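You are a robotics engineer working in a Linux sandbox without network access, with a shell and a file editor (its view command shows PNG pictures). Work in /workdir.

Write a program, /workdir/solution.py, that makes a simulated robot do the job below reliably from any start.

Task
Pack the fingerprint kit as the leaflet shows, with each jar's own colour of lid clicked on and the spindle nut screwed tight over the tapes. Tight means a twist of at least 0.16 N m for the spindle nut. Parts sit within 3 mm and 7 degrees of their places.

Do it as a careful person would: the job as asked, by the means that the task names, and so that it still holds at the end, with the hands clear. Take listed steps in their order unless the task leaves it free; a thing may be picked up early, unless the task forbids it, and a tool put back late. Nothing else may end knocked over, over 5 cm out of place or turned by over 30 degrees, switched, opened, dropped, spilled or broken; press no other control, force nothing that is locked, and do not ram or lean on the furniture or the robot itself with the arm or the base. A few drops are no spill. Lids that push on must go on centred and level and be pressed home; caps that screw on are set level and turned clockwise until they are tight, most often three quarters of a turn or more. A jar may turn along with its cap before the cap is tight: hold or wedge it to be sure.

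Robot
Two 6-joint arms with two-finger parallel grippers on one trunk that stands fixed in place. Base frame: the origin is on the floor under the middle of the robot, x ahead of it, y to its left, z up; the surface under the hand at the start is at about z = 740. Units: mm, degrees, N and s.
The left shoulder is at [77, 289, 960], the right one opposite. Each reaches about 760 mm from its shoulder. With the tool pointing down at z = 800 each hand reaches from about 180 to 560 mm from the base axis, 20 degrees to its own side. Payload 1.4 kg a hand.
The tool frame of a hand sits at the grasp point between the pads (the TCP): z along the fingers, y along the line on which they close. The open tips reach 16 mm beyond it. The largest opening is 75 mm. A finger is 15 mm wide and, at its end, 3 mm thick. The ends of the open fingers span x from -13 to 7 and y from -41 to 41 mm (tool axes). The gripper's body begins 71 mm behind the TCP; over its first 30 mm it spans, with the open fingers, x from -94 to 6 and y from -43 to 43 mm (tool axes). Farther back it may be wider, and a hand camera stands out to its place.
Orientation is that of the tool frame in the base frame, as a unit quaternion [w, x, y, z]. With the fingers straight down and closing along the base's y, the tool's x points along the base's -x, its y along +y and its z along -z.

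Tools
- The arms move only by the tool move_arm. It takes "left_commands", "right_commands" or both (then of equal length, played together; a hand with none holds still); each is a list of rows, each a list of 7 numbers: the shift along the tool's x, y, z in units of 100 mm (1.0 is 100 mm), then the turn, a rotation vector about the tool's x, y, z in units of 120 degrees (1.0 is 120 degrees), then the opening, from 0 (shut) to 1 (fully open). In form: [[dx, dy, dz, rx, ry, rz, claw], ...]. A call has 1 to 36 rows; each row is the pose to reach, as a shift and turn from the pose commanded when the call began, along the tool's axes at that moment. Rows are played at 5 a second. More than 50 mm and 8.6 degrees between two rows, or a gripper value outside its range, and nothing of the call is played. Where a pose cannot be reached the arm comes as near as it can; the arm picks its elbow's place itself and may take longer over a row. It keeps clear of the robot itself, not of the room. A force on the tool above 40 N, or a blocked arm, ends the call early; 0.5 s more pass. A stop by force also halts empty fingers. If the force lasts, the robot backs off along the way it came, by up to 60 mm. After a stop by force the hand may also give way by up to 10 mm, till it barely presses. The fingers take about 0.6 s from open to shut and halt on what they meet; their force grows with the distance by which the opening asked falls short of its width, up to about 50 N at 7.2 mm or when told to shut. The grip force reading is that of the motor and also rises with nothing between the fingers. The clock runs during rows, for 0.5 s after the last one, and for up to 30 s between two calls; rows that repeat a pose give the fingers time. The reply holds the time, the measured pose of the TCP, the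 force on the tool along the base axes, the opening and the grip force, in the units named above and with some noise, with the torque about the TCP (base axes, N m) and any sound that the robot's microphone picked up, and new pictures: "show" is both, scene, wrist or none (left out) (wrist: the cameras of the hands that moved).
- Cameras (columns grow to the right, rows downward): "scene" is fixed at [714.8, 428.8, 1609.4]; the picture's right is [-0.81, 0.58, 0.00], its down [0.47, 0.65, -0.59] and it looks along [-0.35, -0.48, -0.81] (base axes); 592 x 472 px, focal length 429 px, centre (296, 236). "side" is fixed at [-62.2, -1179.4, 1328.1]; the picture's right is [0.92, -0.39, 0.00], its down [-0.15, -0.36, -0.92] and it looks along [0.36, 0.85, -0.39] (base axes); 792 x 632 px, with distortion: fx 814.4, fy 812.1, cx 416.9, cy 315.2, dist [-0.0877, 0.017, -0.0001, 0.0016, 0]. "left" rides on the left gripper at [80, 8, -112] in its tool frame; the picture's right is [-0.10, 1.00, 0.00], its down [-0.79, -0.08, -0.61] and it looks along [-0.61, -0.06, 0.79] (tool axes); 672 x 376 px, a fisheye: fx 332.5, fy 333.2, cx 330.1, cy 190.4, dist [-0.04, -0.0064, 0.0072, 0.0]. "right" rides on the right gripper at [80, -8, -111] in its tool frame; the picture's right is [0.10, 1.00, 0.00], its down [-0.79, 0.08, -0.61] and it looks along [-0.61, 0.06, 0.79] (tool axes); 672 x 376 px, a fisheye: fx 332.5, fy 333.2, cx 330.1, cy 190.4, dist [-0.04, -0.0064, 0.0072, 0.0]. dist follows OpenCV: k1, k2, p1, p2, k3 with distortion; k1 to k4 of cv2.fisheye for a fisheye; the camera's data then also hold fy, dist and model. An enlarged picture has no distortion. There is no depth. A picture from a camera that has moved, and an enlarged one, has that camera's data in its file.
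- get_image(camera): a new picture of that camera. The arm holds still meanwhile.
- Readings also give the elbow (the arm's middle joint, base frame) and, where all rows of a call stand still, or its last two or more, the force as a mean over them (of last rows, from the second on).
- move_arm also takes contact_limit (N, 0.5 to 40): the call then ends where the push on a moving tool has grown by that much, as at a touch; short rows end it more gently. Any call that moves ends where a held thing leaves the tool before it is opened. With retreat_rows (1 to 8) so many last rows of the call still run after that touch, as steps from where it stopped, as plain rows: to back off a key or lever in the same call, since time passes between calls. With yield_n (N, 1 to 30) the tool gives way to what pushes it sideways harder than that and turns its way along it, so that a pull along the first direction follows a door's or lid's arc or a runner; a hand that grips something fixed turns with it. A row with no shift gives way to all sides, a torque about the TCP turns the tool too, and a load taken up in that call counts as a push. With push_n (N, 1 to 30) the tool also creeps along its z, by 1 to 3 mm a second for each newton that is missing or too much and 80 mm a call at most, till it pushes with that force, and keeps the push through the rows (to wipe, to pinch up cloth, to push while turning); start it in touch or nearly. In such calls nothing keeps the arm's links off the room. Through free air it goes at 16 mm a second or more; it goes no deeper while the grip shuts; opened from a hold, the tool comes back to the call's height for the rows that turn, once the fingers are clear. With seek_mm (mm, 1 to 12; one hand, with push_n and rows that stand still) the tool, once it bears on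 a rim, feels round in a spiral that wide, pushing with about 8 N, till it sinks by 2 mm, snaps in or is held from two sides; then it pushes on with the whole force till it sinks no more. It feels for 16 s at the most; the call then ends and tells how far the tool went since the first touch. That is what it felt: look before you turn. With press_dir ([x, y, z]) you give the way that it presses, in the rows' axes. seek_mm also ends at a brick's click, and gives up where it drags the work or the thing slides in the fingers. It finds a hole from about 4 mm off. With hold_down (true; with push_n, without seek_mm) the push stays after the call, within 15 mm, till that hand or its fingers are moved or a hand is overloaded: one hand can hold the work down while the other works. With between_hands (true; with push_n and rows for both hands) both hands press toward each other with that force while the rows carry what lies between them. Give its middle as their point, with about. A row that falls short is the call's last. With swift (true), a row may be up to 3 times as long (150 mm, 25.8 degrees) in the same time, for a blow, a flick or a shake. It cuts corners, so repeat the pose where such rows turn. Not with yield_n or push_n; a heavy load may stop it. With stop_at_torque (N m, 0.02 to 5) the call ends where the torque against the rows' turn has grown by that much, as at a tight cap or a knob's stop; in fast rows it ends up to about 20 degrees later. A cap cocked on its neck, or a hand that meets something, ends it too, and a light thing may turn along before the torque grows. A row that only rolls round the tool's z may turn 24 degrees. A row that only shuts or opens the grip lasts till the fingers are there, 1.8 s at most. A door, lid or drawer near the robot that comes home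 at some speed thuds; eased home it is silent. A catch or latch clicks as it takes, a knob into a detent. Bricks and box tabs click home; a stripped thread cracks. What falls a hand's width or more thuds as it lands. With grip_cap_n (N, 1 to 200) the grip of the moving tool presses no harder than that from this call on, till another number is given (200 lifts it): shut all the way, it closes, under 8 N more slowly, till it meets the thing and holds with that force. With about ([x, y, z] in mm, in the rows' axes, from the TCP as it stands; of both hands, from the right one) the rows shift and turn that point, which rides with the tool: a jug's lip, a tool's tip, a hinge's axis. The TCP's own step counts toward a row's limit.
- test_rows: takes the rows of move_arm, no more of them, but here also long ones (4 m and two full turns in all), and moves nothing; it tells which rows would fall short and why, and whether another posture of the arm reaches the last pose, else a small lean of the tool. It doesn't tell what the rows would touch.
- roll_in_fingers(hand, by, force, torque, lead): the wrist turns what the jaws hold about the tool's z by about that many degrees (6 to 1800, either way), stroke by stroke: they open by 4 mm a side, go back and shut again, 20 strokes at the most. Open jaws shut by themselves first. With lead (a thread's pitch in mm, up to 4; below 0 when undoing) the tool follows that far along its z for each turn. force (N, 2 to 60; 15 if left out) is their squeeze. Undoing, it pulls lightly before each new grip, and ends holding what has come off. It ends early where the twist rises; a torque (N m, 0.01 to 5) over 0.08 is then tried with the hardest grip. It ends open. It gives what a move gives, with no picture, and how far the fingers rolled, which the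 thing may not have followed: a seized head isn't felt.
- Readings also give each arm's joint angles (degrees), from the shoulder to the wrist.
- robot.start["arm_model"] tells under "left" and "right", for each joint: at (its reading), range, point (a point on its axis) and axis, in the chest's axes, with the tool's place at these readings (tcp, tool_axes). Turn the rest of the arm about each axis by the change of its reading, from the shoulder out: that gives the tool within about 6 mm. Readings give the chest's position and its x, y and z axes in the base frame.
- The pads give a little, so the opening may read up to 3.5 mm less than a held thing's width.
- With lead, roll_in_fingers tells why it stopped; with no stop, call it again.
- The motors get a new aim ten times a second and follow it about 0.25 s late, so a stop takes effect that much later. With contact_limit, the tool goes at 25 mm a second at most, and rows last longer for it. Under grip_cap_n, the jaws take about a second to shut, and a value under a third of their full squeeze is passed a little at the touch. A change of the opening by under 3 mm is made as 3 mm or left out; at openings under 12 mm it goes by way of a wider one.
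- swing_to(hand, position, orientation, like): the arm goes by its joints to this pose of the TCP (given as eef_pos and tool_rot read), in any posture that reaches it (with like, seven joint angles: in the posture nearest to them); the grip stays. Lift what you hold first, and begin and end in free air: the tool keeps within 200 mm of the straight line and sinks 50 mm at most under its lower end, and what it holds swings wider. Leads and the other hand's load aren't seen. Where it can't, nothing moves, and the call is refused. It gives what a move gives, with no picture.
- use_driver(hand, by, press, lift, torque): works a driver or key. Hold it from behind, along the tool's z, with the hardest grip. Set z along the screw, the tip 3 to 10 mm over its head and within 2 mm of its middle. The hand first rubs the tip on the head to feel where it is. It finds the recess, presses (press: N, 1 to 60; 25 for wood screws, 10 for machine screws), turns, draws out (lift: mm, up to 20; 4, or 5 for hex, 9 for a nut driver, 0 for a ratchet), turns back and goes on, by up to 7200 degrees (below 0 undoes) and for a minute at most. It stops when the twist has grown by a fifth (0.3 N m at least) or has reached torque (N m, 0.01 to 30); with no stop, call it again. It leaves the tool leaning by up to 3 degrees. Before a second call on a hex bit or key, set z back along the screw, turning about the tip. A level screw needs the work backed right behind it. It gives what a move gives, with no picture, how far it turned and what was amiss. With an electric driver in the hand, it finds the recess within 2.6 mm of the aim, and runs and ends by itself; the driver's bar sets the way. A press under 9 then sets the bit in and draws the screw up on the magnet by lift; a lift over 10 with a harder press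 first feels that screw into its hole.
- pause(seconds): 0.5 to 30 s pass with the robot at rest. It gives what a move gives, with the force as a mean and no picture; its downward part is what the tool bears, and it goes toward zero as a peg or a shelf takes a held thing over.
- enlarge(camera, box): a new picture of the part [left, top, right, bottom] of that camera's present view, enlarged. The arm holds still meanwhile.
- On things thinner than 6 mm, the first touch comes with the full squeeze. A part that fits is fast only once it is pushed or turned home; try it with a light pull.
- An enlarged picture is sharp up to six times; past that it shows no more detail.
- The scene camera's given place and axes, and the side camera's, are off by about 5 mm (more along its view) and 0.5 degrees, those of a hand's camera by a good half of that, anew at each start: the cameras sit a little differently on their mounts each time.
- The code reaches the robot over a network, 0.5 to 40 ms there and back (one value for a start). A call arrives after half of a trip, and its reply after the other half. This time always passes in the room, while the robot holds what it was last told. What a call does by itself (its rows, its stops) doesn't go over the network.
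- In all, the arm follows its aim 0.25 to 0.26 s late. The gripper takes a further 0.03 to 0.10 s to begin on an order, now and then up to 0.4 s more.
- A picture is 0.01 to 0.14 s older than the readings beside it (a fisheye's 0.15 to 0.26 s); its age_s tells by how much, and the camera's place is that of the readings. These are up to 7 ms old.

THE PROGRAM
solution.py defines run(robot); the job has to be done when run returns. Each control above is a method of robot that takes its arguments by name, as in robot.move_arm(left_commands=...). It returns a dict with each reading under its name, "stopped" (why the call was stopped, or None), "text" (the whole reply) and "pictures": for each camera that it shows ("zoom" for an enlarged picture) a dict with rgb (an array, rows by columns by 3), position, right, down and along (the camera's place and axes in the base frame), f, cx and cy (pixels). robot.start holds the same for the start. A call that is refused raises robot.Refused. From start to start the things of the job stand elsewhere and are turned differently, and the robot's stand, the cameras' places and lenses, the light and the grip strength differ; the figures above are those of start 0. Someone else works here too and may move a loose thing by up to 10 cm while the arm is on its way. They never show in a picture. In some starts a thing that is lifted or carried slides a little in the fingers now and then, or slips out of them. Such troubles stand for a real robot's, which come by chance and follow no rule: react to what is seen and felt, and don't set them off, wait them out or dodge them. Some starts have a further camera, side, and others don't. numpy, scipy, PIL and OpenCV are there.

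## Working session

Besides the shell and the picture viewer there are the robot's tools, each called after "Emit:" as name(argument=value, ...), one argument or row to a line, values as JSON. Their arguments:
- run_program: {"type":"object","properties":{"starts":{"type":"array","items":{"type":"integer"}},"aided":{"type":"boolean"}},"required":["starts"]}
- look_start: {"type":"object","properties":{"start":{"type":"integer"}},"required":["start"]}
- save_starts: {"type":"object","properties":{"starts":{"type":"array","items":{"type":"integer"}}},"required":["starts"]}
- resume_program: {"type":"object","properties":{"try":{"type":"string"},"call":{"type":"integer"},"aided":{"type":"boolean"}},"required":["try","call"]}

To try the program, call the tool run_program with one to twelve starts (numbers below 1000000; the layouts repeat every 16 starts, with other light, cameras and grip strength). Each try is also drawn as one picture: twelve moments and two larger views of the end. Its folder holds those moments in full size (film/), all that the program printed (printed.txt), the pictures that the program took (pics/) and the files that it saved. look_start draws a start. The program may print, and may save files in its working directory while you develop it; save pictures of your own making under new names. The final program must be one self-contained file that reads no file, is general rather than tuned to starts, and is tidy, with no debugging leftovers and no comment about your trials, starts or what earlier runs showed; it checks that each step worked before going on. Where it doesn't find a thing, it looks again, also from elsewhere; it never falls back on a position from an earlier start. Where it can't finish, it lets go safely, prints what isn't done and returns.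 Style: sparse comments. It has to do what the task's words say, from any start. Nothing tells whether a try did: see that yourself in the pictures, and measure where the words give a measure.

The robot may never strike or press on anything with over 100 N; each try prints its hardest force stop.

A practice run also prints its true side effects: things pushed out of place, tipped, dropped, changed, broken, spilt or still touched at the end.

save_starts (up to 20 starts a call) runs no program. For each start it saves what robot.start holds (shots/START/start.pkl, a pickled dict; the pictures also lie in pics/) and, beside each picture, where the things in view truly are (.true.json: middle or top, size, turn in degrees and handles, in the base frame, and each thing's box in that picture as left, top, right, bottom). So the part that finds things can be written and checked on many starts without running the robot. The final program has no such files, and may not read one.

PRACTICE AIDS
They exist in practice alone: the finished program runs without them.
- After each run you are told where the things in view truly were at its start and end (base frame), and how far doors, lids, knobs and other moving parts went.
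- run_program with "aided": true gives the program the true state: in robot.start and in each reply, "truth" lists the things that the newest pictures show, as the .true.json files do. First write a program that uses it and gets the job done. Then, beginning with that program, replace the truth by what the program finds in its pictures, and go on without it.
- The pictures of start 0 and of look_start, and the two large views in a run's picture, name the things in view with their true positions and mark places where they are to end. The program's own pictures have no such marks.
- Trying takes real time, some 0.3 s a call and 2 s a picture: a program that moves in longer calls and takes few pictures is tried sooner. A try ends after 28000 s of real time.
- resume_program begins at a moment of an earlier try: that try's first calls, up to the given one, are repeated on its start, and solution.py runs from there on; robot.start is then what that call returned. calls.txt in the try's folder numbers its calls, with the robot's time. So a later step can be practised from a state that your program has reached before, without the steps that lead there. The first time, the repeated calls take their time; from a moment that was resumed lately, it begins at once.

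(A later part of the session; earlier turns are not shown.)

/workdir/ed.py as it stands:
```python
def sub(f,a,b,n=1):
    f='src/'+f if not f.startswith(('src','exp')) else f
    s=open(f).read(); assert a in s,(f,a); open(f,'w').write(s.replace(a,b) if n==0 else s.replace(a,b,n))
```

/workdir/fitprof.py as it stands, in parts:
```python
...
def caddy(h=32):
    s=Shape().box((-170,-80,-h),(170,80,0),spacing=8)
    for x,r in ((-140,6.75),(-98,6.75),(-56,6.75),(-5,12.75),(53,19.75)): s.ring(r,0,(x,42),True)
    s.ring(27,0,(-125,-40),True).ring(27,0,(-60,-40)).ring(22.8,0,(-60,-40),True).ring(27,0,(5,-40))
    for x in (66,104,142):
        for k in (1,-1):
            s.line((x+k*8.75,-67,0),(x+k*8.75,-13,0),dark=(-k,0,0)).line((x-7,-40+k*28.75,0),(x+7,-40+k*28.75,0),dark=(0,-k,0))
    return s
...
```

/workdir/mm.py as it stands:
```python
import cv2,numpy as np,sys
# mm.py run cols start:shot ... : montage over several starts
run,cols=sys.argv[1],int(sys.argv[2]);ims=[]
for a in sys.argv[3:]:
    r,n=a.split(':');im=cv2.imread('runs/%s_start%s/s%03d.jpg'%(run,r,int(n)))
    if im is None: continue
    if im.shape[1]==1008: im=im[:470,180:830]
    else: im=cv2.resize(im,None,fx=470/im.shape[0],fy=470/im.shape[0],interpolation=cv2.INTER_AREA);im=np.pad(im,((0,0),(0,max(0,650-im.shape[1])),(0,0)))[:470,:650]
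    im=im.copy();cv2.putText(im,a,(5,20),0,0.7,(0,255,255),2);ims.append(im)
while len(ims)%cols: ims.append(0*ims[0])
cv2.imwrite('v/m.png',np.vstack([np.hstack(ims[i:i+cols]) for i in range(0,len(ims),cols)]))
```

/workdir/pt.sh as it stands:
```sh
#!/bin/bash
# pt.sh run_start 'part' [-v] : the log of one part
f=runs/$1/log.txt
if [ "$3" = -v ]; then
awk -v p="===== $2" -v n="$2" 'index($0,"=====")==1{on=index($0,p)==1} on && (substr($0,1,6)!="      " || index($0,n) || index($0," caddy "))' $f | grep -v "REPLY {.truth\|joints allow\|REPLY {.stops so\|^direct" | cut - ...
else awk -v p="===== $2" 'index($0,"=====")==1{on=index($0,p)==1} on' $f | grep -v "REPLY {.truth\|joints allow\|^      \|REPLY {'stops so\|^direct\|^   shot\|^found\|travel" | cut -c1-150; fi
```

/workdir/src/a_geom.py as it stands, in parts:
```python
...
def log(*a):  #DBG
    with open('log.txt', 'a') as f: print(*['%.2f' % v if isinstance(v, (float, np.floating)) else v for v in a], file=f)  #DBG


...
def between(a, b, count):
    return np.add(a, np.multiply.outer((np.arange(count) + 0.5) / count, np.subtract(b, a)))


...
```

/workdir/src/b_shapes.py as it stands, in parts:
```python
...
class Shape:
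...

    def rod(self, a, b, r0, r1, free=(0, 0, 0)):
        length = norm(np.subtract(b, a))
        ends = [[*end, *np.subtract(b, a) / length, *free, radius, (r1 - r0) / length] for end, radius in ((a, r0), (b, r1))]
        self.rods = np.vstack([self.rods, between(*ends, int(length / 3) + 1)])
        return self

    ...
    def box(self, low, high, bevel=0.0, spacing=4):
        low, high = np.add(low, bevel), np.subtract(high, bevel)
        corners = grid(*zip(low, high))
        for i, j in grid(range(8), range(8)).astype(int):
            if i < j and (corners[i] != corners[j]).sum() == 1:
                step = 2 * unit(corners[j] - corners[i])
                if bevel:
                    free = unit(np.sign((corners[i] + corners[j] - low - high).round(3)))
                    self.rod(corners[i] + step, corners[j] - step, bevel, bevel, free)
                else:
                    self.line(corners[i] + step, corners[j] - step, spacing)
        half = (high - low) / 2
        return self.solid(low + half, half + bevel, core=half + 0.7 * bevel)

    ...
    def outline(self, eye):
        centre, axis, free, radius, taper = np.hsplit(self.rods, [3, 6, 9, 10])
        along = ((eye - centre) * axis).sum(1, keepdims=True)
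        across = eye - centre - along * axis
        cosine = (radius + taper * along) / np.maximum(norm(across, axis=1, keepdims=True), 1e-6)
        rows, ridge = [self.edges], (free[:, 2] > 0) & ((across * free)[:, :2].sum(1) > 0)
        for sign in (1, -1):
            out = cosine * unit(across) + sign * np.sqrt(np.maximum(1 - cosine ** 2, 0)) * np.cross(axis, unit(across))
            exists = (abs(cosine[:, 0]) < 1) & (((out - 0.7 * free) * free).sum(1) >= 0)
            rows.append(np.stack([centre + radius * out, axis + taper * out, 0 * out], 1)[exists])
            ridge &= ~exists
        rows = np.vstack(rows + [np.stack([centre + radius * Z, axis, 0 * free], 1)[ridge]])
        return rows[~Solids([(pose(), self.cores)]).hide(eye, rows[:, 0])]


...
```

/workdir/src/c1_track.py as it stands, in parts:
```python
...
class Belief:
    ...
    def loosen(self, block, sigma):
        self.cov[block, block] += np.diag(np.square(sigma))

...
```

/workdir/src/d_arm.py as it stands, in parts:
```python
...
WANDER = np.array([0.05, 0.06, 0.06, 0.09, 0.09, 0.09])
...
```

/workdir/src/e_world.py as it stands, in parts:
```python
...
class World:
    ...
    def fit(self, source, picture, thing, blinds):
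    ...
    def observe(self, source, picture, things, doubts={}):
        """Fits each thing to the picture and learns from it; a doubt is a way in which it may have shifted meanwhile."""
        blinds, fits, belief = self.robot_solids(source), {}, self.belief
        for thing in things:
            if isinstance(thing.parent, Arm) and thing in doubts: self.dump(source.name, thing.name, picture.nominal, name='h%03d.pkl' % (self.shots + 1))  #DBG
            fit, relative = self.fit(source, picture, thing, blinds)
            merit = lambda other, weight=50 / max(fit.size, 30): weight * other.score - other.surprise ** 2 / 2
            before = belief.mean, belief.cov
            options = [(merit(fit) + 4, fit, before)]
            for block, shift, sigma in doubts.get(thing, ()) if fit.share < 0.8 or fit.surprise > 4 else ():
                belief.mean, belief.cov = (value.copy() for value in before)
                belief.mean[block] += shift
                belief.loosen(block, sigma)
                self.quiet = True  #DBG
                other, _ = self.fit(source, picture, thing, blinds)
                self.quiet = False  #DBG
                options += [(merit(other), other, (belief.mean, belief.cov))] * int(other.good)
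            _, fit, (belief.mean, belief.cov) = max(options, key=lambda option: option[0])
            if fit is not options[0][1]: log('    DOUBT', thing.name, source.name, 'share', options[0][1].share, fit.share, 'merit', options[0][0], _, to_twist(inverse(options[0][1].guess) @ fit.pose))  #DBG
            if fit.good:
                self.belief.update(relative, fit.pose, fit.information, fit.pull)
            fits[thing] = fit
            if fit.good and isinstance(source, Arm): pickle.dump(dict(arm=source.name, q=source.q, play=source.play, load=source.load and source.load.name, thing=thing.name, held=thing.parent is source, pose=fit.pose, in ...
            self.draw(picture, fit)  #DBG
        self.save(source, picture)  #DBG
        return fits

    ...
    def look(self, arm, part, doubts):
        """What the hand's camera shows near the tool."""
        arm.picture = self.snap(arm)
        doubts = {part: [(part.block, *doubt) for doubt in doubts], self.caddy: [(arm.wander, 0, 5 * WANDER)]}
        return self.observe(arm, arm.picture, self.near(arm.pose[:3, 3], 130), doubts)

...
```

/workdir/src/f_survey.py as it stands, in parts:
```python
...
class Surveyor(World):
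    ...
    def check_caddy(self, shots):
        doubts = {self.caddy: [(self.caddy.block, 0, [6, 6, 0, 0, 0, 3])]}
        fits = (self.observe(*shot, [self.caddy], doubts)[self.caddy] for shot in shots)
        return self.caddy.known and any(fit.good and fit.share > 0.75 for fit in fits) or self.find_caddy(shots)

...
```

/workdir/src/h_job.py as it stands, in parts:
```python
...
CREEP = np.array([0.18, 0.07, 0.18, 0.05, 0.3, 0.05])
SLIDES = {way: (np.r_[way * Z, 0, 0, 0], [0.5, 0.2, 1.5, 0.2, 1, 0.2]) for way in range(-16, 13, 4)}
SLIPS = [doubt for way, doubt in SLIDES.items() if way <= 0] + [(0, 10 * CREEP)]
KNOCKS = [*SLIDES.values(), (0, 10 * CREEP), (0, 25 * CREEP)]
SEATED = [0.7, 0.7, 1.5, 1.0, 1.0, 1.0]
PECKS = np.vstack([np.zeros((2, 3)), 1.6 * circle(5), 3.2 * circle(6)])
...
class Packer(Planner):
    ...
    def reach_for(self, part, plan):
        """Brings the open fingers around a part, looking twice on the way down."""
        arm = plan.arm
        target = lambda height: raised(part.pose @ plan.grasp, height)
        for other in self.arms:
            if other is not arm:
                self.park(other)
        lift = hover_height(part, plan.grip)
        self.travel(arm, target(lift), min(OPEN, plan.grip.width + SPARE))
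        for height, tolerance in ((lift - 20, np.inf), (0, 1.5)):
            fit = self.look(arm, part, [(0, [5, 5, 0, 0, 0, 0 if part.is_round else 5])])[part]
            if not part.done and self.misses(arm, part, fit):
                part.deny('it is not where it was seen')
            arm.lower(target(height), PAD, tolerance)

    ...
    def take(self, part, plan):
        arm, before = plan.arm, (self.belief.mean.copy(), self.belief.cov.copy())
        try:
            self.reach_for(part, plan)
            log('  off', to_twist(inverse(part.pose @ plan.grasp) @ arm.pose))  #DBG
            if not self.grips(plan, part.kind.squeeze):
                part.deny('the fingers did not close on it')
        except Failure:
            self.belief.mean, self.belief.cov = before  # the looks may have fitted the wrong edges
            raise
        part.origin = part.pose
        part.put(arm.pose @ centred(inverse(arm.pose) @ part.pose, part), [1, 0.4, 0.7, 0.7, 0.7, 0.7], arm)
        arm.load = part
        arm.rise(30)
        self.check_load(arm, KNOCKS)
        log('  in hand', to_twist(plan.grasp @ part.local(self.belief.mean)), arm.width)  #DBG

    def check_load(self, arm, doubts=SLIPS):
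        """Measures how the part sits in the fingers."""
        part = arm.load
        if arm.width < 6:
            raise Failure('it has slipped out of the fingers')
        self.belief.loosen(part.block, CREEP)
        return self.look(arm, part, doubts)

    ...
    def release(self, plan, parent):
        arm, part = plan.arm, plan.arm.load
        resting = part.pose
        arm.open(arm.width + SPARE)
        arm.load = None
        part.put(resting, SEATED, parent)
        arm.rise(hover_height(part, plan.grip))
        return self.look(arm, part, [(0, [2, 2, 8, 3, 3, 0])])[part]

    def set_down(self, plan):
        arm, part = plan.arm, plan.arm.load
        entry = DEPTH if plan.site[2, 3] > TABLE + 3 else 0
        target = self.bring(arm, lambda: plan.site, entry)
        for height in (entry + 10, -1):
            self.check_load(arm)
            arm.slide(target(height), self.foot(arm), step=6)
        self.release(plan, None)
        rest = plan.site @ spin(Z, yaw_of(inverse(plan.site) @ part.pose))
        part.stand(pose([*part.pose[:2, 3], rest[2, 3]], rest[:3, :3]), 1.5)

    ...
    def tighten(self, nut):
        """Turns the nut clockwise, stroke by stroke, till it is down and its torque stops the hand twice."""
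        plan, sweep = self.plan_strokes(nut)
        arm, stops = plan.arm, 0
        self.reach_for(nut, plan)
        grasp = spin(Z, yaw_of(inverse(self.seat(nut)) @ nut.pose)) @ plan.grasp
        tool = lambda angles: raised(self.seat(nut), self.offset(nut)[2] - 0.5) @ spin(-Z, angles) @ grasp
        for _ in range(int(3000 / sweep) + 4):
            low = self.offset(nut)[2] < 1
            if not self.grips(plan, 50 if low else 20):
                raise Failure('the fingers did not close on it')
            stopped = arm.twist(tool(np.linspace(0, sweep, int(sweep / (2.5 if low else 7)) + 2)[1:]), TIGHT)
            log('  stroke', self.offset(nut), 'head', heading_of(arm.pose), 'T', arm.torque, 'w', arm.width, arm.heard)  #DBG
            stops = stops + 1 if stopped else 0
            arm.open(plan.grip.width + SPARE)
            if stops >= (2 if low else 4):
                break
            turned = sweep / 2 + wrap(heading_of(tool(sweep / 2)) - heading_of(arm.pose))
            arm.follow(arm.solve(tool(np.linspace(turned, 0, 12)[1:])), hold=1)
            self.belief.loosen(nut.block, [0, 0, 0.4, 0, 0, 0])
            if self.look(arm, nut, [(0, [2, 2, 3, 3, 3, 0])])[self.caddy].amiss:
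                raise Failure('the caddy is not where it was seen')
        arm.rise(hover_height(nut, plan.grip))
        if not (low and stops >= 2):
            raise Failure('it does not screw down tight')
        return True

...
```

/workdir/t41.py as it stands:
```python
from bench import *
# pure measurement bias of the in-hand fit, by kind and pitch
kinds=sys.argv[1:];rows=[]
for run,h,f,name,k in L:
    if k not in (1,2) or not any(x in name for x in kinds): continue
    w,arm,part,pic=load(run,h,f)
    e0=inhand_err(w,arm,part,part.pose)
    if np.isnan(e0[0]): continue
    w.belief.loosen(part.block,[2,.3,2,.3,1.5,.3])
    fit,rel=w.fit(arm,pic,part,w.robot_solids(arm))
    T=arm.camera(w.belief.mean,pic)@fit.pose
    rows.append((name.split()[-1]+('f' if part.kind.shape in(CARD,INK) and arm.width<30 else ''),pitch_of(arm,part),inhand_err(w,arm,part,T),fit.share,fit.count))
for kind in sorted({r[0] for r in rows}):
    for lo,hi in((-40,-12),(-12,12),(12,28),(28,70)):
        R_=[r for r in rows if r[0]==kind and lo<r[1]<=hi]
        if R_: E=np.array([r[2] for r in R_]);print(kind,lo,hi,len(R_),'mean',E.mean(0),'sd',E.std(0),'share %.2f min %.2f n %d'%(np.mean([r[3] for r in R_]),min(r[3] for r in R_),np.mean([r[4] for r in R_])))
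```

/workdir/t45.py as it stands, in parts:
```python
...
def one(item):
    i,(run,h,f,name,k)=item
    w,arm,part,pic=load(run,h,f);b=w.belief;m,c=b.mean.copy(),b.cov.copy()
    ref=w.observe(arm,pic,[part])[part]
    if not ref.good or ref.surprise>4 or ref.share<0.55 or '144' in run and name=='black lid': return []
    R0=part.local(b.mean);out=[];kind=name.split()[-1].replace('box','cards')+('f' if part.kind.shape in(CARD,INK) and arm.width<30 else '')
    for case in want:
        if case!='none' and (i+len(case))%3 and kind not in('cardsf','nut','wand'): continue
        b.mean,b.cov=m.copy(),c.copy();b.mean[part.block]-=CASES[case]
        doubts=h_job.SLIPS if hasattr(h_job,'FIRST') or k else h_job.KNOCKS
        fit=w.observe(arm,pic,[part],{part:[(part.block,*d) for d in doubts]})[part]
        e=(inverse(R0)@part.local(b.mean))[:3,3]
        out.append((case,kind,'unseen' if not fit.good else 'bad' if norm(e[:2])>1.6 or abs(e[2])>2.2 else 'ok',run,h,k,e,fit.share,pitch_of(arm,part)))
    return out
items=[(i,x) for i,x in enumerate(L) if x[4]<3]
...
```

View /workdir/v/m.png

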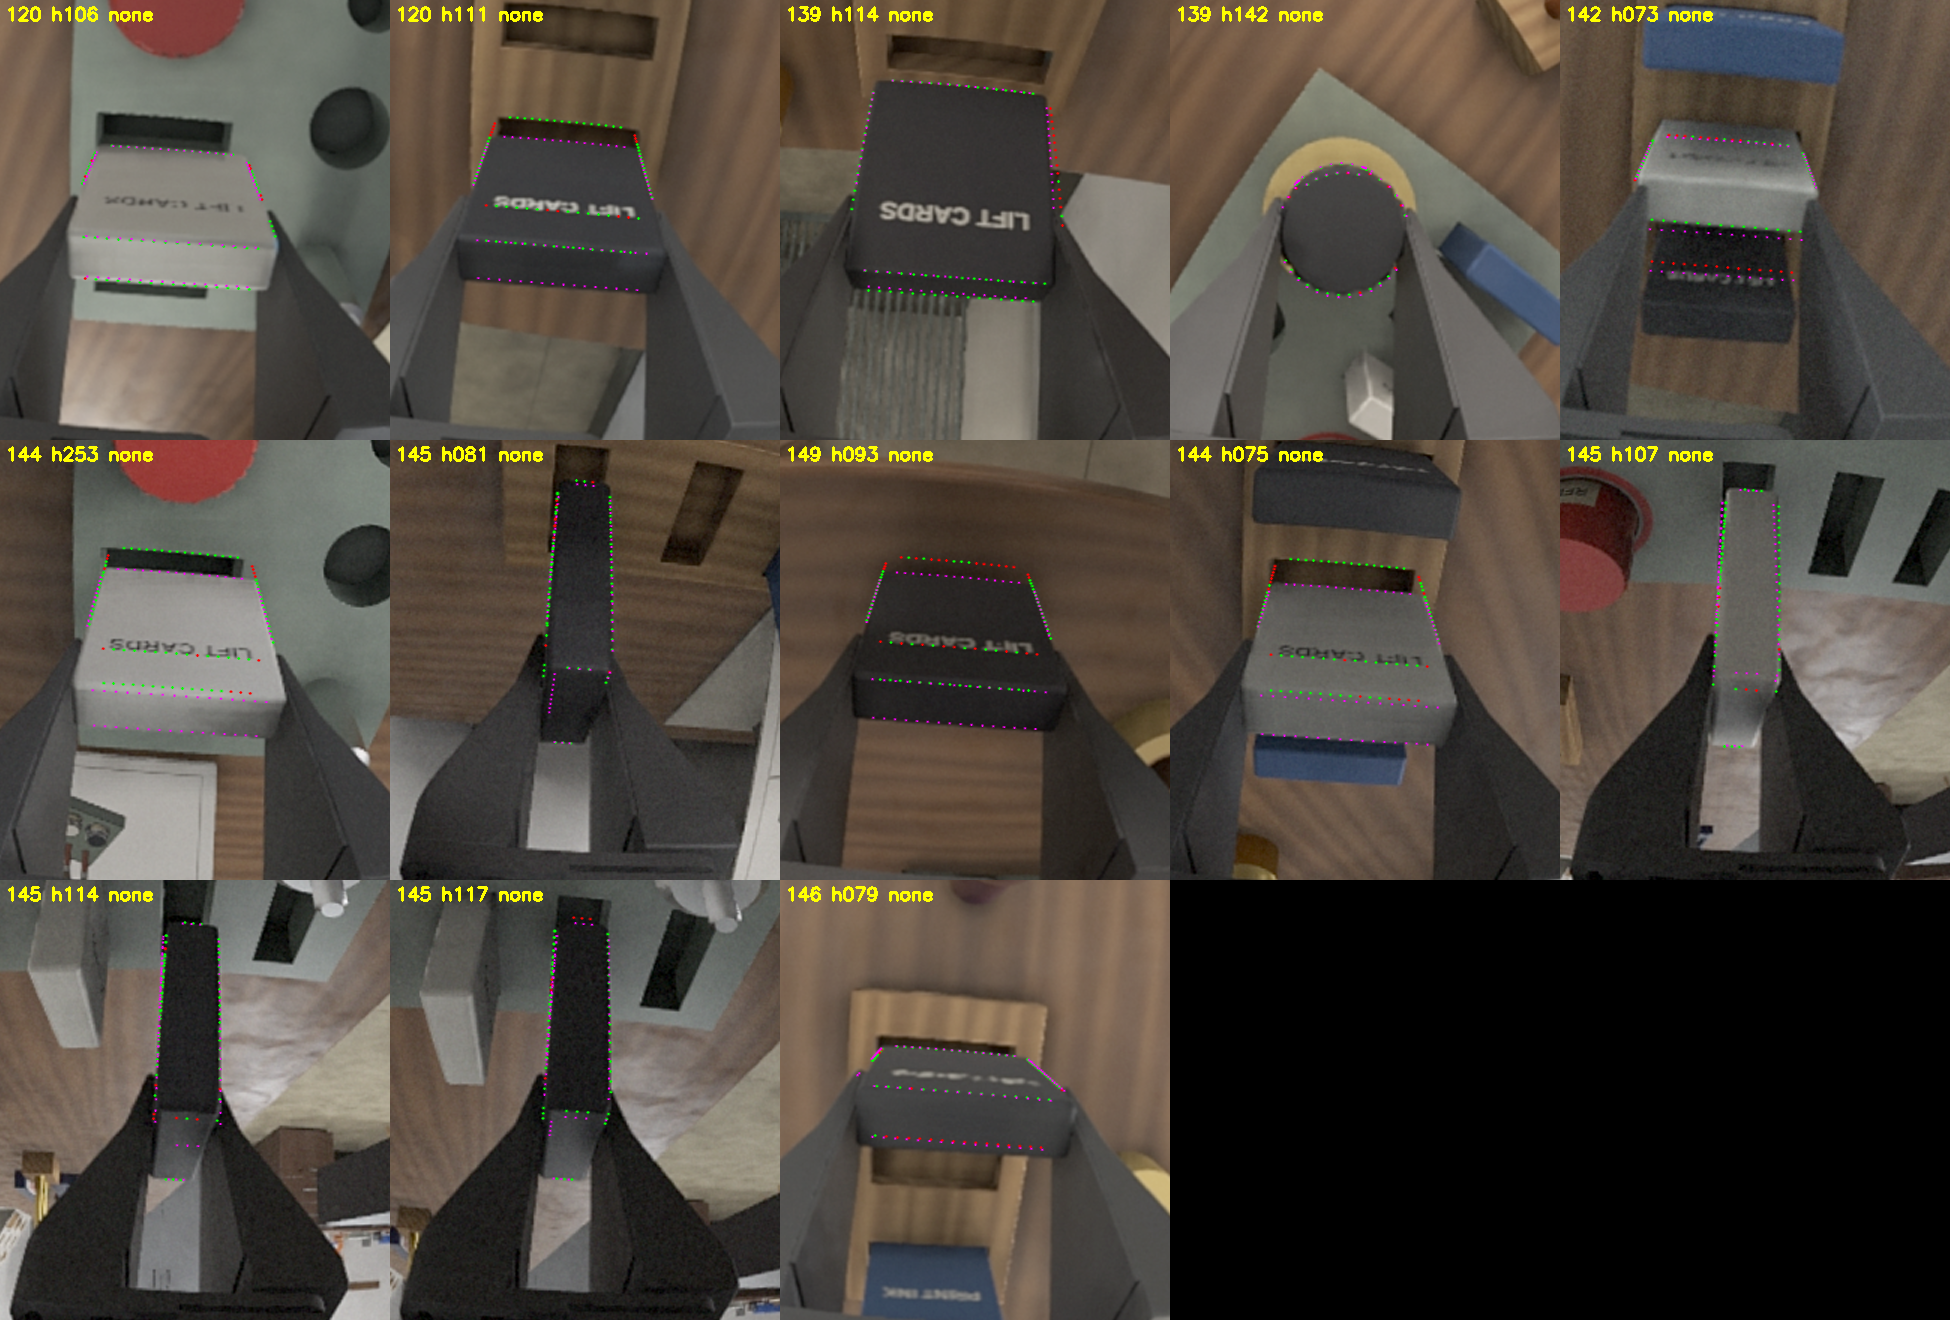

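```bash
cd /workdir && python3 - <<'E'
from ed import sub
sub('b_shapes.py', "rows, ridge = [self.edges], (free[:, 2] > 0) & ((across * free)[:, :2].sum(1) > 0)", "rows, ridge = [self.edges], (free[:, 2] > 0) & (radius[:, 0] < 1.5) & ((across * free)[:, :2].sum(1) > 0)")
sub('e_world.py', '''            options = [(merit(fit) + 4, fit, before)]
            for block, shift, sigma in doubts.get(thing, ()) if fit.share < 0.8 or fit.surprise > 4 else ():
                belief.mean, belief.cov = (value.copy() for value in before)
                belief.mean[block] += shift
                belief.loosen(block, sigma)
                self.quiet = True  #DBG
                other, _ = self.fit(source, picture, thing, blinds)
                self.quiet = False  #DBG
                options += [(merit(other), other, (belief.mean, belief.cov))] * int(other.good)
''','''            options = [(merit(fit), fit, before)]
            for block, cost, shift, sigma in doubts.get(thing, ()):
                if fit.size >= 12 and cost + max(option[0] for option in options) < 24:
                    belief.mean, belief.cov = (value.copy() for value in before)
                    belief.mean[block] += shift
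                    belief.loosen(block, sigma)
                    self.quiet = True  #DBG
                    other, _ = self.fit(source, picture, thing, blinds)
                    self.quiet = False  #DBG
                    options += [(merit(other) - cost, other, (belief.mean, belief.cov))] * int(other.good)
''')
sub('e_world.py', "a doubt is a way in which it may have shifted meanwhile.", "a doubt is a way in which it may have shifted, with a cost.")
sub('e_world.py', "[(arm.wander, 0, 5 * WANDER)]", "[(arm.wander, 4, 0, 5 * WANDER)]")
sub('f_survey.py', "[(self.caddy.block, 0, [6, 6, 0, 0, 0, 3])]", "[(self.caddy.block, 4, 0, [6, 6, 0, 0, 0, 3])]")
sub('h_job.py', '''SLIDES = {way: (np.r_[way * Z, 0, 0, 0], [0.5, 0.2, 1.5, 0.2, 1, 0.2]) for way in range(-16, 13, 4)}
SLIPS = [doubt for way, doubt in SLIDES.items() if way <= 0] + [(0, 10 * CREEP)]
KNOCKS = [*SLIDES.values(), (0, 10 * CREEP), (0, 25 * CREEP)]
''','''SLIDES = [(4 + abs(way) / 8, np.r_[way * Z, 0, 0, 0], [0.6, 0.2, 1.5, 0.2, 1, 0.2]) for way in (0, -4, -8, -12, -16, -20, 4, 8, 12)]
SWIVELS = [(5 + abs(angle) / 8, np.r_[0, 0, 0, angle * Y], [1.2, 0.2, 1.2, 0.3, 2 + abs(angle) / 15, 0.3])
           for size in (4, 9, 15, 22, 30, 40) for angle in (size, -size)]
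SLIPS = SLIDES[:6] + [(6, 0, 10 * CREEP)] + SWIVELS
KNOCKS = [(cost - 2, *doubt) for cost, *doubt in SLIPS + SLIDES[6:]]
FIRST = 1  #DBG
''')
sub('h_job.py', "self.check_load(arm, KNOCKS)\n        log('  in hand'", "self.check_load(arm)\n        log('  in hand'")
sub('h_job.py', "[(0, [5, 5, 0, 0, 0, 0 if part.is_round else 5])]", "[(4, 0, [5, 5, 0, 0, 0, 0 if part.is_round else 5])]")
sub('h_job.py', "[(0, [2, 2, 8, 3, 3, 0])]", "[(4, 0, [2, 2, 8, 3, 3, 0])]")
sub('h_job.py', "[(0, [2, 2, 3, 3, 3, 0])]", "[(4, 0, [2, 2, 3, 3, 3, 0])]")
E
sed -i 's/if case!=.none. and (i+len(case))%3 and kind not in(.cardsf.,.nut.,.wand.): continue/if (i+len(case))%(1 if kind in("cardsf",) else 2 if kind in("nut","wand") else 5) and case!="none": continue/; s/ref.surprise>4 or/ref.surprise>3 or/' t45.py; time python3 t45.py
```

```text
bad/unseen/n ['brush', 'cards', 'cardsf', 'jar', 'lid', 'loupe', 'nut', 'tape', 'torch', 'wand']
 none    0/0/98   0/0/120    5/0/23   0/0/147   0/0/142    0/0/45    2/0/45   0/0/100    0/0/49    1/0/44
   s4    2/0/21    2/0/24   12/0/23    2/0/31    0/0/28     0/0/6    1/0/20    0/0/20    0/0/13    3/0/22
   s7    0/0/21    3/0/24   15/0/23    1/0/31    0/0/28     0/0/6    0/0/20    0/0/20    0/0/13    2/0/22
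  s14    6/0/23    2/0/22   18/0/23    1/0/29    0/0/31     0/0/8    1/0/25    0/0/23    0/0/11    5/0/22
   p6    3/0/21    1/0/24   12/0/23    2/0/31    0/0/28     0/0/6    0/0/20    0/0/20    0/0/13   11/0/22
 p-12    1/0/16    4/0/23   10/0/23    1/0/30    0/0/30    0/0/11    0/0/20    0/0/18    1/0/10    5/0/22
  p25    6/0/23    2/0/22    9/0/23    1/0/29    6/0/31     0/0/8    2/0/25    0/0/23    1/0/11   10/0/22
real	7m43.759s
user	15m5.519s
sys	0m2.128s
```

```bash
cd /workdir; python3 t46.py none; grep -h "white cards\|black cards" runs/049_start145/log.txt | grep -v "^      [sr]" | head -40 | cut -c1-150
```

```text
none nut bad 050_start139 h141.pkl 1 [ 0.14  0.12 -2.99] share 0.79 ref 0.71 sur 0.6 ref 2.0 pitch -25
none nut bad 050_start139 h142.pkl 2 [ 0.16  0.13 -2.81] share 0.83 ref 0.71 sur 0.6 ref 1.7 pitch -25
none cardsf bad 050_start145 h081.pkl 0 [-0.08  2.3   0.56] share 0.85 ref 0.78 sur 3.1 ref 1.5 pitch 29
none cardsf bad 049_start145 h107.pkl 2 [0.82 2.8  1.6 ] share 0.93 ref 0.70 sur 2.8 ref 1.8 pitch 31
none cardsf bad 049_start145 h113.pkl 0 [-0.72  2.42 -8.85] share 0.81 ref 0.68 sur 3.0 ref 1.5 pitch 31
none cardsf bad 049_start145 h114.pkl 1 [ 0.74 -8.07 -2.77] share 0.96 ref 0.57 sur 4.5 ref 1.7 pitch 31
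none cardsf bad 049_start145 h117.pkl 2 [-0.38  2.69  0.65] share 0.89 ref 0.62 sur 3.1 ref 1.3 pitch 31
none wand bad 049_start147 h148.pkl 2 [ 2.45 -3.37 -0.82] share 0.82 ref 0.63 sur 1.5 ref 1.1 pitch -2
gone ['black jar', 'white jar', 'red jar', 'black lid', 'white lid', 'red lid', 'white cards', 'black cards', 'ink box', 'lower tape', 'upper tape', '
found white cards 0.58 [ 635.17 -243.  ] 89.50 next [0. 0.]
found black cards 0.64 [ 639.5  -290.67] 89.00 next [0. 0.]
      left white cards ok share 0.97 n 32 of 33 sur 2.12 [ 0.21 -0.26 -0.54 -0.03 -0.21  0.01]
      left white cards ok share 1.00 n 22 of 22 sur 2.18 [ 0.12 -0.31  0.15  0.05  0.02 -0.  ]
      left black cards ok share 0.92 n 34 of 37 sur 1.42 [ 0.05 -0.13  0.29 -0.1  -0.   -0.03]
      left white cards ok share 1.00 n 42 of 42 sur 1.84 [ 0.01  0.07 -0.43  0.09 -0.07 -0.09]
      left white cards ok share 1.00 n 25 of 25 sur 2.42 [-0.08  0.22  0.49  0.01  0.05 -0.04]
      left black cards NO share 0.80 n 12 of 15 sur 1.36 [-0.04  0.01  0.2  -0.05  0.04 -0.02]
===== white cards 81.72
plan white cards 14.27 right Grip(width=16, tips=42, heading=90) pitch 30.00 heading 4.05 site None q [ 5.46 57.68 61.35 30.15 89.68  3.44]
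    DOUBT white cards right share 0.77 0.85 merit 10.40 22.66 [-0.62 -2.07 -0.02  0.   -0.03 -0.36]
    DOUBT white cards right share 0.89 0.89 merit 18.40 24.45 [ 0.4   1.02 -0.04 -0.   -0.01 -0.01]
    DOUBT white cards right share 0.76 0.84 merit 13.69 21.18 [ 0.86 -3.12 -0.05 -2.64  0.36  1.68]
    DOUBT white cards right share 0.74 0.86 merit 25.07 26.72 [-1.69  1.45  0.64  1.28  0.78 -0.48]
    DOUBT white cards right share 0.76 0.91 merit 18.07 20.69 [ 0.54  4.01  2.2   4.5  -0.8  -0.98]
    DOUBT white cards right share 0.75 0.83 merit 16.81 19.81 [-1.6  -1.45 -3.2   3.7   0.61  0.33]
===== black cards 85.52
plan black cards 14.24 right Grip(width=16, tips=42, heading=90) pitch 30.00 heading 3.67 site None q [-0.16 58.91 58.65 32.51 86.55 -0.63]
    DOUBT black cards right share 0.71 0.81 merit 12.83 17.08 [-1.12  9.01  5.52  9.66  1.73  1.23]
    DOUBT black cards right share 0.57 0.93 merit 12.22 21.03 [ 0.76 -6.28 -2.27 -5.69 -1.18 -0.65]
    DOUBT black cards right share 0.62 0.85 merit 13.93 18.49 [-0.53  3.51  0.71 -0.44  0.74  1.  ]
    DOUBT black cards right share 0.65 0.79 merit 16.33 18.27 [-0.9   9.14 -7.7   8.24  1.05  0.78]
FAILURE black cards it does not sit right 
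      left white cards ok share 0.93 n 41 of 44 sur 2.08 [-0.04  0.24 -0.28  0.03 -0.01  0.05]
      left black cards NO share 0.25 n 13 of 52 sur 3.19 [ 0.06 -1.5  -1.1   1.09  0.15 -0.23]
      left white cards ok share 0.77 n 20 of 27 sur 0.99 [-0.05 -0.05 -0.06 -0.03  0.03 -0.  ]
      left black cards NO share 0.23 n 5 of 22 sur 0.52 [-0.04 -0.26 -0.18  0.05  0.07  0.01]
      left white cards ok share 0.80 n 51 of 64 sur 0.90 [ 0.04  0.    0.02  0.02 -0.01  0.03]
      left black cards ok share 0.48 n 25 of 52 sur 2.92 [-0.13  1.35  0.9  -0.96 -0.11  0.26]
      left white cards ok share 1.00 n 26 of 27 sur 3.92 [ 0.29  0.21  0.3   0.04 -0.06  0.09]
      left white cards ok share 0.95 n 73 of 77 sur 1.29 [ 0.08 -0.11  0.13 -0.01 -0.01  0.04]
      left black cards ok share 0.45 n 24 of 52 sur 1.81 [ 0.05  0.41  0.31  0.44 -0.04 -0.02]
      left white cards ok share 0.87 n 41 of 47 sur 1.80 [ 0.18  0.14  0.    0.04 -0.05  0.04]
      left black cards NO share 0.30 n 16 of 53 sur 1.67 [ 0.09  0.46  0.2   0.62 -0.15  0.04]
plan black cards 0.85 left Grip(width=56, tips=44, heading=0) pitch -0.00 heading 5.51 site None q [34.81 41.3  84.63 52.32 89.91 41.38]
      left black cards NO share 0.25 n 14 of 57 sur 2.67 [-0.11 -0.69 -0.11 -0.55  0.14 -0.03]
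      left white cards ok share 0.95 n 40 of 42 sur 3.11 [ 0.09 -0.12 -0.05  0.08 -0.02  0.  ]
FAILURE black cards it is not where it was seen 
      left white cards ok share 0.85 n 40 of 47 sur 1.65 [ 0.09  0.27 -0.1   0.04 -0.05  0.04]
```

View /workdir/v/m.png

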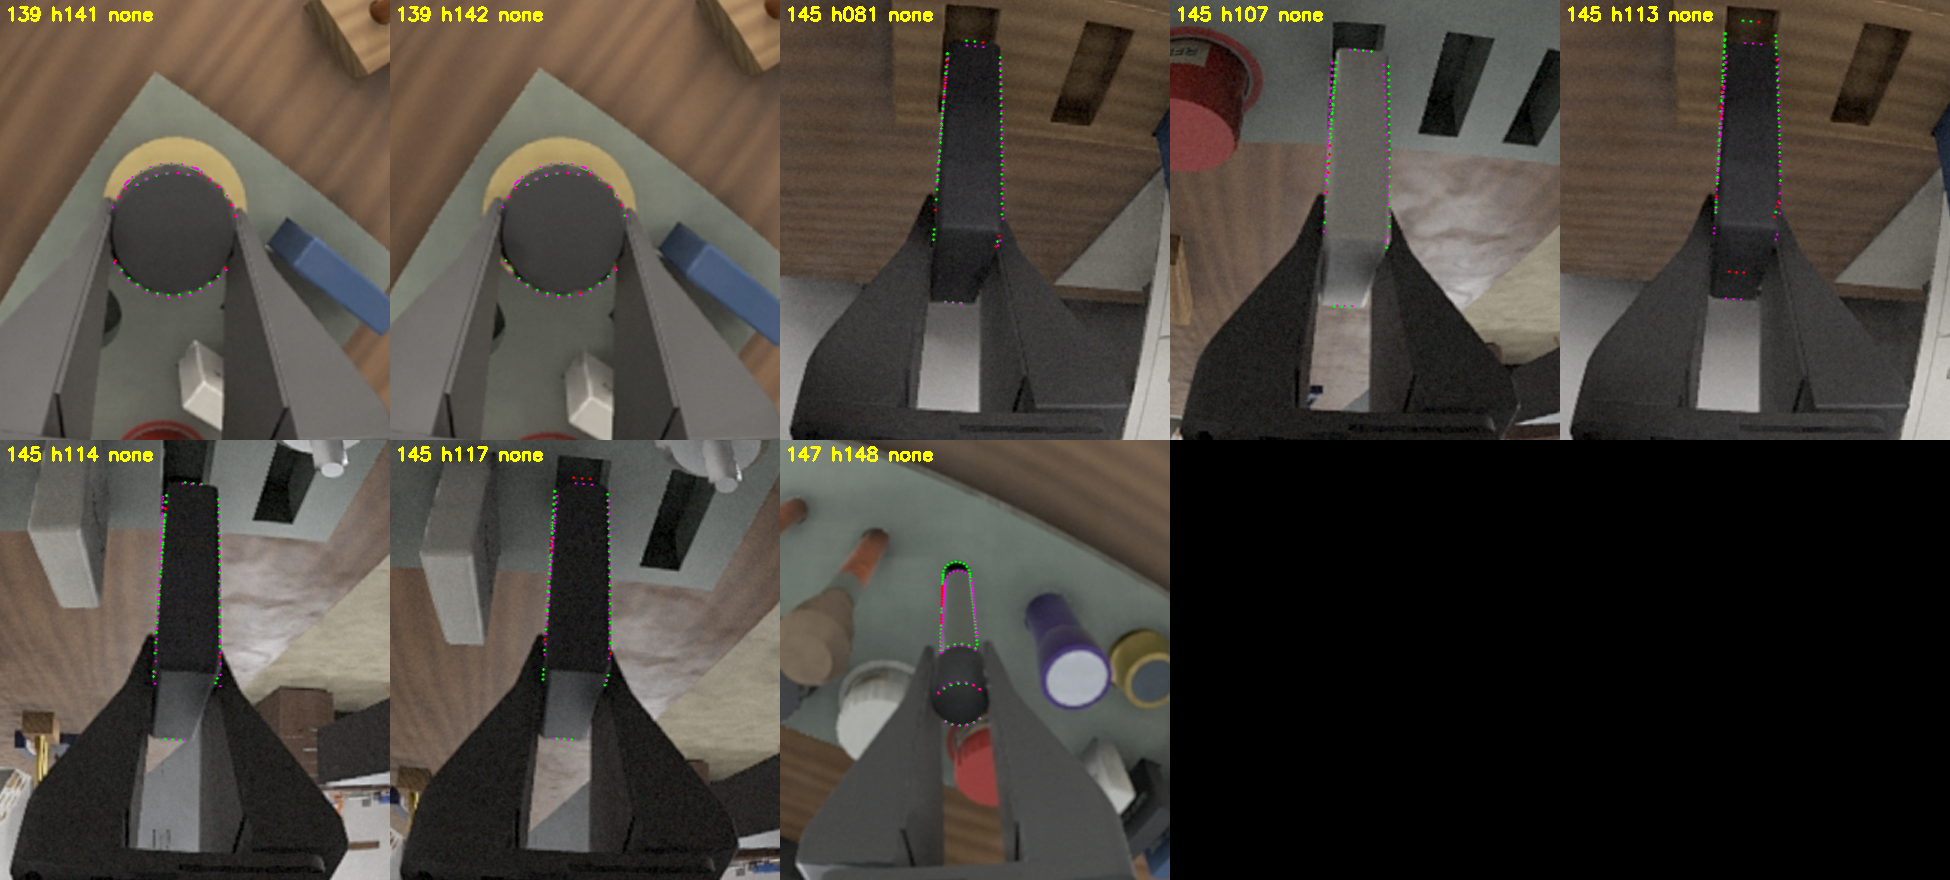

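```bash
cd /workdir && python3 - <<'E'
from ed import sub
sub('b_shapes.py', "def rod(self, a, b, r0, r1, free=(0, 0, 0)):", "def rod(self, a, b, r0, r1, free=(0, 0, 0), count=0):")
sub('b_shapes.py', "between(*ends, int(length / 3) + 1)])", "between(*ends, count or int(length / 3) + 1)])")
sub('b_shapes.py', "self.rod(corners[i] + step, corners[j] - step, bevel, bevel, free)", "self.rod(corners[i] + step / 2, corners[j] - step / 2, bevel, bevel, free, 15)")
E
sed -i 's/^items=.*/items=[(i,x) for i,x in enumerate(L) if x[4]<3 and (len(sys.argv)<3 or any(s in x[3] for s in sys.argv[2].split(",")))]/' t45.py; time python3 t45.py none,s4,s7,s14,p6,p-12 card,ink; python3 t41.py card ink
```

```text
bad/unseen/n ['cards', 'cardsf']
 none   0/0/120    3/0/21
   s4    2/0/24    7/0/21
   s7    3/0/24    4/0/21
  s14    2/0/22    7/0/21
   p6    2/0/24    8/0/21
 p-12    6/0/23    9/0/21
box -12 12 8 mean [-0.41  0.34  0.39] sd [1.91 0.48 1.24] share 0.93 min 0.65 n 44
box 12 28 4 mean [-0.16 -0.09 -0.05] sd [0.66 0.93 0.38] share 0.97 min 0.94 n 40
box 28 70 2 mean [ 0.38  0.12 -1.41] sd [0.74 0.2  1.62] share 0.98 min 0.96 n 28
boxf 28 70 2 mean [-0.6  -0.99  0.16] sd [0.05 0.12 0.04] share 0.98 min 0.96 n 82
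cards -12 12 19 mean [ 0.25 -0.09 -0.4 ] sd [0.63 0.48 0.94] share 0.91 min 0.73 n 42
cards 12 28 6 mean [-0.25 -0.15  0.23] sd [0.46 0.47 0.38] share 0.93 min 0.85 n 45
cards 28 70 2 mean [0.22 0.33 0.28] sd [0.58 0.01 0.17] share 0.98 min 0.97 n 31
cardsf 28 70 6 mean [-0.38 -0.19  0.57] sd [0.78 0.45 0.46] share 0.87 min 0.82 n 72
real	0m59.334s
user	1m50.564s
sys	0m0.483s
```

```bash
cd /workdir && sed -i 's/bevel, bevel, free, 15)/bevel, bevel, free, 20)/' src/b_shapes.py; ./pt.sh 050_start141 'outer brush' -v | grep -v "truth\|  scene\|  side\|^found" | awk '/FAILURE/{n++} n<2' | grep -v "shot" | cut -c1-130 | head -50; ./pt.sh 050_start141 'outer brush' -v | grep -B3 "FAILURE" | grep "shot\|FAIL";  ./pt.sh 050_start141 'inner brush' -v | grep -B6 "FAILURE" | grep "shot\|FAIL\|colour\|travel\|left inner"; ./pt.sh 050_start149 'inner brush' -v | grep -B6 "FAILURE" | grep "shot\|FAIL\|colour\|inner"
```

```text
===== outer brush 193.60
plan outer brush 10.32 left Grip(width=24, tips=112, heading=None) pitch 30.00 heading 13.15 site None q [-10.89  38.14  80.17  32
  travel left [551.67 396.87 926.73] via 0.00 889.92 800.00 room 1.14
      left caddy ok share 0.92 n 91 of 99 sur 2.56 [ 1.36 -0.05  0.97  0.12 -0.07 -0.17]
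      left outer brush ok share 0.64 n 77 of 120 sur 3.05 [ 0.44  0.73 -0.37  0.04  0.05 -0.06]
    DOUBT outer brush left share 0.64 0.67 merit 11.25 13.51 [ 0.63  0.37 -0.02  0.01  0.01 -0.01]
    lower [ 1.78 -0.37  0.95] dq [ 0.73  0.7   3.36 -4.2   0.    0.  ] err [-0.01  0.1  -0.14  0.49  0.05  0.03]
      left caddy ok share 0.98 n 94 of 95 sur 2.08 [-0.72  0.33 -0.46 -0.01  0.05  0.08]
      left outer brush ok share 0.82 n 102 of 126 sur 3.75 [-0.47 -0.49  0.2  -0.02 -0.02  0.03]
    lower [ 0.26 -0.3   0.16] dq [-0.51  1.6   4.82 -5.9   0.    0.  ] err [-0.05  0.28 -0.58  0.65 -0.04  0.05]
  off [-0.17 -0.32 -0.04  0.15 -0.37  0.42]
  gripped 22.70
      left caddy ok share 1.00 n 95 of 95 sur 1.15 [-0.28  0.86  0.38  0.11  0.02  0.04]
      left outer brush ok share 0.83 n 111 of 133 sur 0.42 [-0.41 -0.2  -0.18 -0.13  0.16 -0.  ]
  in hand [ 0.07 -1.66  0.74 -0.42  0.06  0.45] 22.70
  bring 1 2.25 -7.82 [11.68 45.57 66.44 38.94 91.71  2.67]
  travel left [582.55 194.94 927.88] via 0.00 977.63 440.00 room 1.13
      left caddy ok share 0.82 n 81 of 84 sur 3.04 [-1.21  0.94 -0.51  0.01  0.06  0.28]
      left outer brush ok share 0.75 n 100 of 134 sur 0.64 [ 0.02  0.01 -0.13 -0.1  -0.04 -0.  ]
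  align [ 2.49 -1.05 47.92] 0.33 +- [0.16 0.4  0.19 0.23 0.09 0.71] force [-9.9  3.1 -2.7]
    lower [-0.07  0.61  1.46] dq [-0.56 -0.15  3.17 -3.37  0.    0.  ] err [ 0.02  0.02  0.28 -0.34 -0.02  0.  ]
      left caddy ok share 0.81 n 82 of 98 sur 2.33 [ 0.77 -0.42  0.12 -0.04 -0.07 -0.05]
      left outer brush ok share 0.84 n 111 of 132 sur 0.52 [-0.04  0.08 -0.08 -0.04  0.    0.  ]
  align [-1.41  0.12 36.47] 0.20 +- [0.15 0.39 0.17 0.22 0.08 0.71] force [ 8.3 -2.   1.3]
    lower [-1.42  0.05 -1.64] dq [ 0.43  0.12  2.52 -2.6   0.    0.  ] err [-0.14  0.16 -0.45  0.2  -0.27 -0.02]
    lower [1.34 0.03 0.81] dq [-0.09  0.59  0.79 -1.35  0.    0.  ] err [ 0.05  0.04  0.05  0.15  0.05 -0.05]
  crept 7 25.81 [-0.27  0.33  4.71] force 2.00
  crept 2 4.71 [-0.08  1.1  -0.08] force 3.50
      left caddy ok share 0.73 n 74 of 79 sur 2.15 [ 0.58  1.15  1.12  0.23 -0.06 -0.06]
      left outer brush NO share 0.35 n 42 of 116 sur 1.88 [ 1.07  0.85 -0.31 -0.58  0.37 -0.01]
  seated False True [-0.06  1.63  0.42] 0.28 caddy [528.08  60.78 774.15]
  colour -0.17 share 0.35 116
FAILURE outer brush it did not stay in its place 
      left caddy ok share 0.83 n 182 of 217 sur 0.75 [ 0.3  -0.27  0.04  0.01  0.01 -0.07]
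      left caddy ok share 0.69 n 149 of 218 sur 0.99 [ 0.21  0.07  0.44  0.03 -0.06  0.03]
      left caddy ok share 0.87 n 138 of 152 sur 1.43 [ 0.86 -0.45 -0.32 -0.05 -0.03 -0.12]
      left caddy ok share 0.76 n 124 of 151 sur 2.04 [ 0.5  -0.47  0.06 -0.05  0.06 -0.18]
      left caddy ok share 0.82 n 218 of 289 sur 1.77 [ 0.22  0.68 -0.18  0.03 -0.06  0.09]
      left caddy ok share 0.76 n 222 of 283 sur 1.16 [ 0.45 -0.32  0.14  0.02 -0.02 -0.12]
      left caddy NO share 0.51 n 48 of 85 sur 2.22 [-0.17 -1.62 -1.36 -0.17  0.09 -0.11]
      left caddy ok share 0.72 n 81 of 104 sur 0.97 [-0.77  0.27 -0.42  0.02  0.1   0.02]
      right caddy ok share 0.74 n 235 of 298 sur 0.41 [-0.16 -0.34 -0.03 -0.    0.    0.04]
      right caddy ok share 0.77 n 138 of 176 sur 0.95 [ 0.42  0.65  0.26  0.05 -0.   -0.08]
      right caddy ok share 0.80 n 287 of 364 sur 0.60 [ 0.04  0.21 -0.04  0.01  0.01 -0.04]
      right caddy ok share 0.77 n 153 of 153 sur 2.52 [ 1.74 -0.54 -0.97 -0.09 -0.26  0.01]
      right caddy ok share 0.87 n 62 of 71 sur 0.80 [ 0.47  0.34 -0.26 -0.01 -0.04 -0.07]
      right caddy ok share 0.85 n 102 of 127 sur 1.34 [ 0.45  0.98 -0.24  0.13 -0.06 -0.02]
      right caddy NO share 1.00 n 26 of 26 sur 0.79 [-0.26  0.48  0.62  0.07  0.04 -0.01]
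      right caddy ok share 0.74 n 81 of 104 sur 1.25 [ 0.25 -0.64 -0.59  0.04 -0.09  0.09]
gone ['spindle nut', 'outer brush']
   shot 274 t 1212.60
FAILURE outer brush it did not stay in its place 
   shot 304 t 1301.20
FAILURE outer brush it is not where it was seen 
      left inner brush ok share 0.98 n 40 of 41 sur 0.95 [-0.07 -0.43 -0.65 -0.19  0.03  0.  ]
   shot 346 t 1433.00
  travel left [579.45 149.74 926.45] via 20.00 1100.01 280.00 room -0.23
FAILURE inner brush the way there is blocked 
   shot 347 t 1439.90
  travel left [579.45 149.74 926.45] via 20.00 1101.45 280.00 room -0.30
FAILURE inner brush the way there is blocked 
  travel left [549.41 292.88 926.45] via 0.00 924.46 360.00 room 1.69
      left inner brush NO share 0.28 n 31 of 111 sur 2.76 [ 3.35 -0.09  0.23 -0.12 -1.58  0.  ]
   shot 352 t 1465.20
  colour -0.18 share 0.28 111
FAILURE inner brush it is not where it was seen 
  travel left [549.92 303.32 926.56] via 0.00 926.56 800.00 room 2.12
      left inner brush NO share 0.41 n 45 of 118 sur 2.77 [-3.23  6.17  0.11  0.62  1.42  0.01]
   shot 382 t 1553.20
  colour 0.05 share 0.41 118
FAILURE inner brush it is not where it was seen 
   shot 411 t 1633.00
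  travel left [549.92 291.5  926.56] via 0.00 926.56 800.00 room 2.12
      left inner brush NO share 0.26 n 31 of 115 sur 3.51 [-8.12  6.56  0.09 -0.91  0.4   0.01]
   shot 412 t 1641.70
  colour -0.01 share 0.26 115
FAILURE inner brush it is not where it was seen 
  travel left [548.47 300.33 926.56] via 0.00 926.56 800.00 room 2.11
      left inner brush NO share 0.30 n 36 of 116 sur 2.41 [ 4.88  1.86  0.27 -0.39  1.52  0.  ]
   shot 442 t 1729.90
  colour -0.20 share 0.30 116
FAILURE inner brush it is not where it was seen 
   shot 471 t 1813.70
  travel left [550.98 293.79 926.33] via 0.00 926.33 800.00 room 2.12
      left inner brush NO share 0.27 n 30 of 112 sur 2.43 [-4.67 -0.02  0.03 -1.64 -0.94 -0.01]
   shot 472 t 1822.70
  colour 0.04 share 0.27 112
FAILURE inner brush it is not where it was seen 
plan inner brush 13.76 left Grip(width=24, tips=112, heading=None) pitch 42.50 heading -12.58 site None q [  7.24   9.69 127.93   2.49  87.1
      left inner brush NO share 0.24 n 25 of 107 sur 1.41 [ 0.09  0.03 -0.26  0.03 -0.01  0.02]
   shot 174 t 1119.70
  colour -0.22 share 0.24 107
FAILURE inner brush it is not where it was seen 
plan inner brush 15.44 left Grip(width=24, tips=112, heading=None) pitch 41.25 heading 34.31 site None q [ 17.63  16.33 116.58  21.43 122.12
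      left inner brush NO share 0.40 n 46 of 117 sur 3.58 [-7.23 -7.13 -0.27  1.35 -0.21  0.04]
   shot 204 t 1207.00
  colour -0.02 share 0.40 117
FAILURE inner brush it is not where it was seen 
      left inner brush NO share 0.38 n 43 of 115 sur 2.13 [-3.07 -3.63  0.5  -0.14  1.29  0.01]
   shot 234 t 1296.20
  colour 0.01 share 0.38 115
FAILURE inner brush it is not where it was seen 
```

```bash
cd /workdir && grep -n "free, 20" src/b_shapes.py | head -2; python3 mm.py 050 3 141:274 141:304 141:352 149:174 149:204 149:234; grep -h "^found.*brush\|^gone" runs/050_start149/log.txt runs/050_start141/log.txt | cut -c1-120
```

```text
65:                    self.rod(corners[i] + step / 2, corners[j] - step / 2, bevel, bevel, free, 20)
gone ['black jar', 'white jar', 'red jar', 'black lid', 'white lid', 'red lid', 'white cards', 'black cards', 'ink box',
found outer brush 0.47 [507. 332.] 0.00 next [0.   0.64]
found inner brush 0.64 [455. 244.] 0.00 next [0.   0.47]
gone ['inner brush']
found inner brush 0.49 [452.8 246.5] 0.00 next []
gone ['inner brush']
found inner brush 0.39 [453.8 248.5] 0.00 next []
gone ['inner brush']
found inner brush 0.27 [453. 249.] 0.00 next []
gone ['black jar', 'white jar', 'red jar', 'black lid', 'white lid', 'red lid', 'white cards', 'black cards', 'ink box',
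found outer brush 0.41 [560. 396.] 0.00 next [0.  0.5]
found inner brush 0.50 [551. 290.] 0.00 next [0.   0.41]
gone ['spindle nut']
gone ['spindle nut']
gone ['spindle nut']
gone ['spindle nut']
gone ['spindle nut', 'outer brush']
found outer brush 0.42 [583.31 192.07] 0.00 next []
gone ['outer brush']
found outer brush 0.33 [583.5  194.41] 0.00 next []
gone ['inner brush']
found inner brush 0.57 [553.89 298.91] 0.00 next []
gone ['inner brush']
found inner brush 0.45 [553.89 295.91] 0.00 next []
gone ['inner brush']
found inner brush 0.39 [553.89 297.91] 0.00 next []
gone ['inner brush']
found inner brush 0.26 [553. 300.] 0.00 next []
gone ['inner brush']
```

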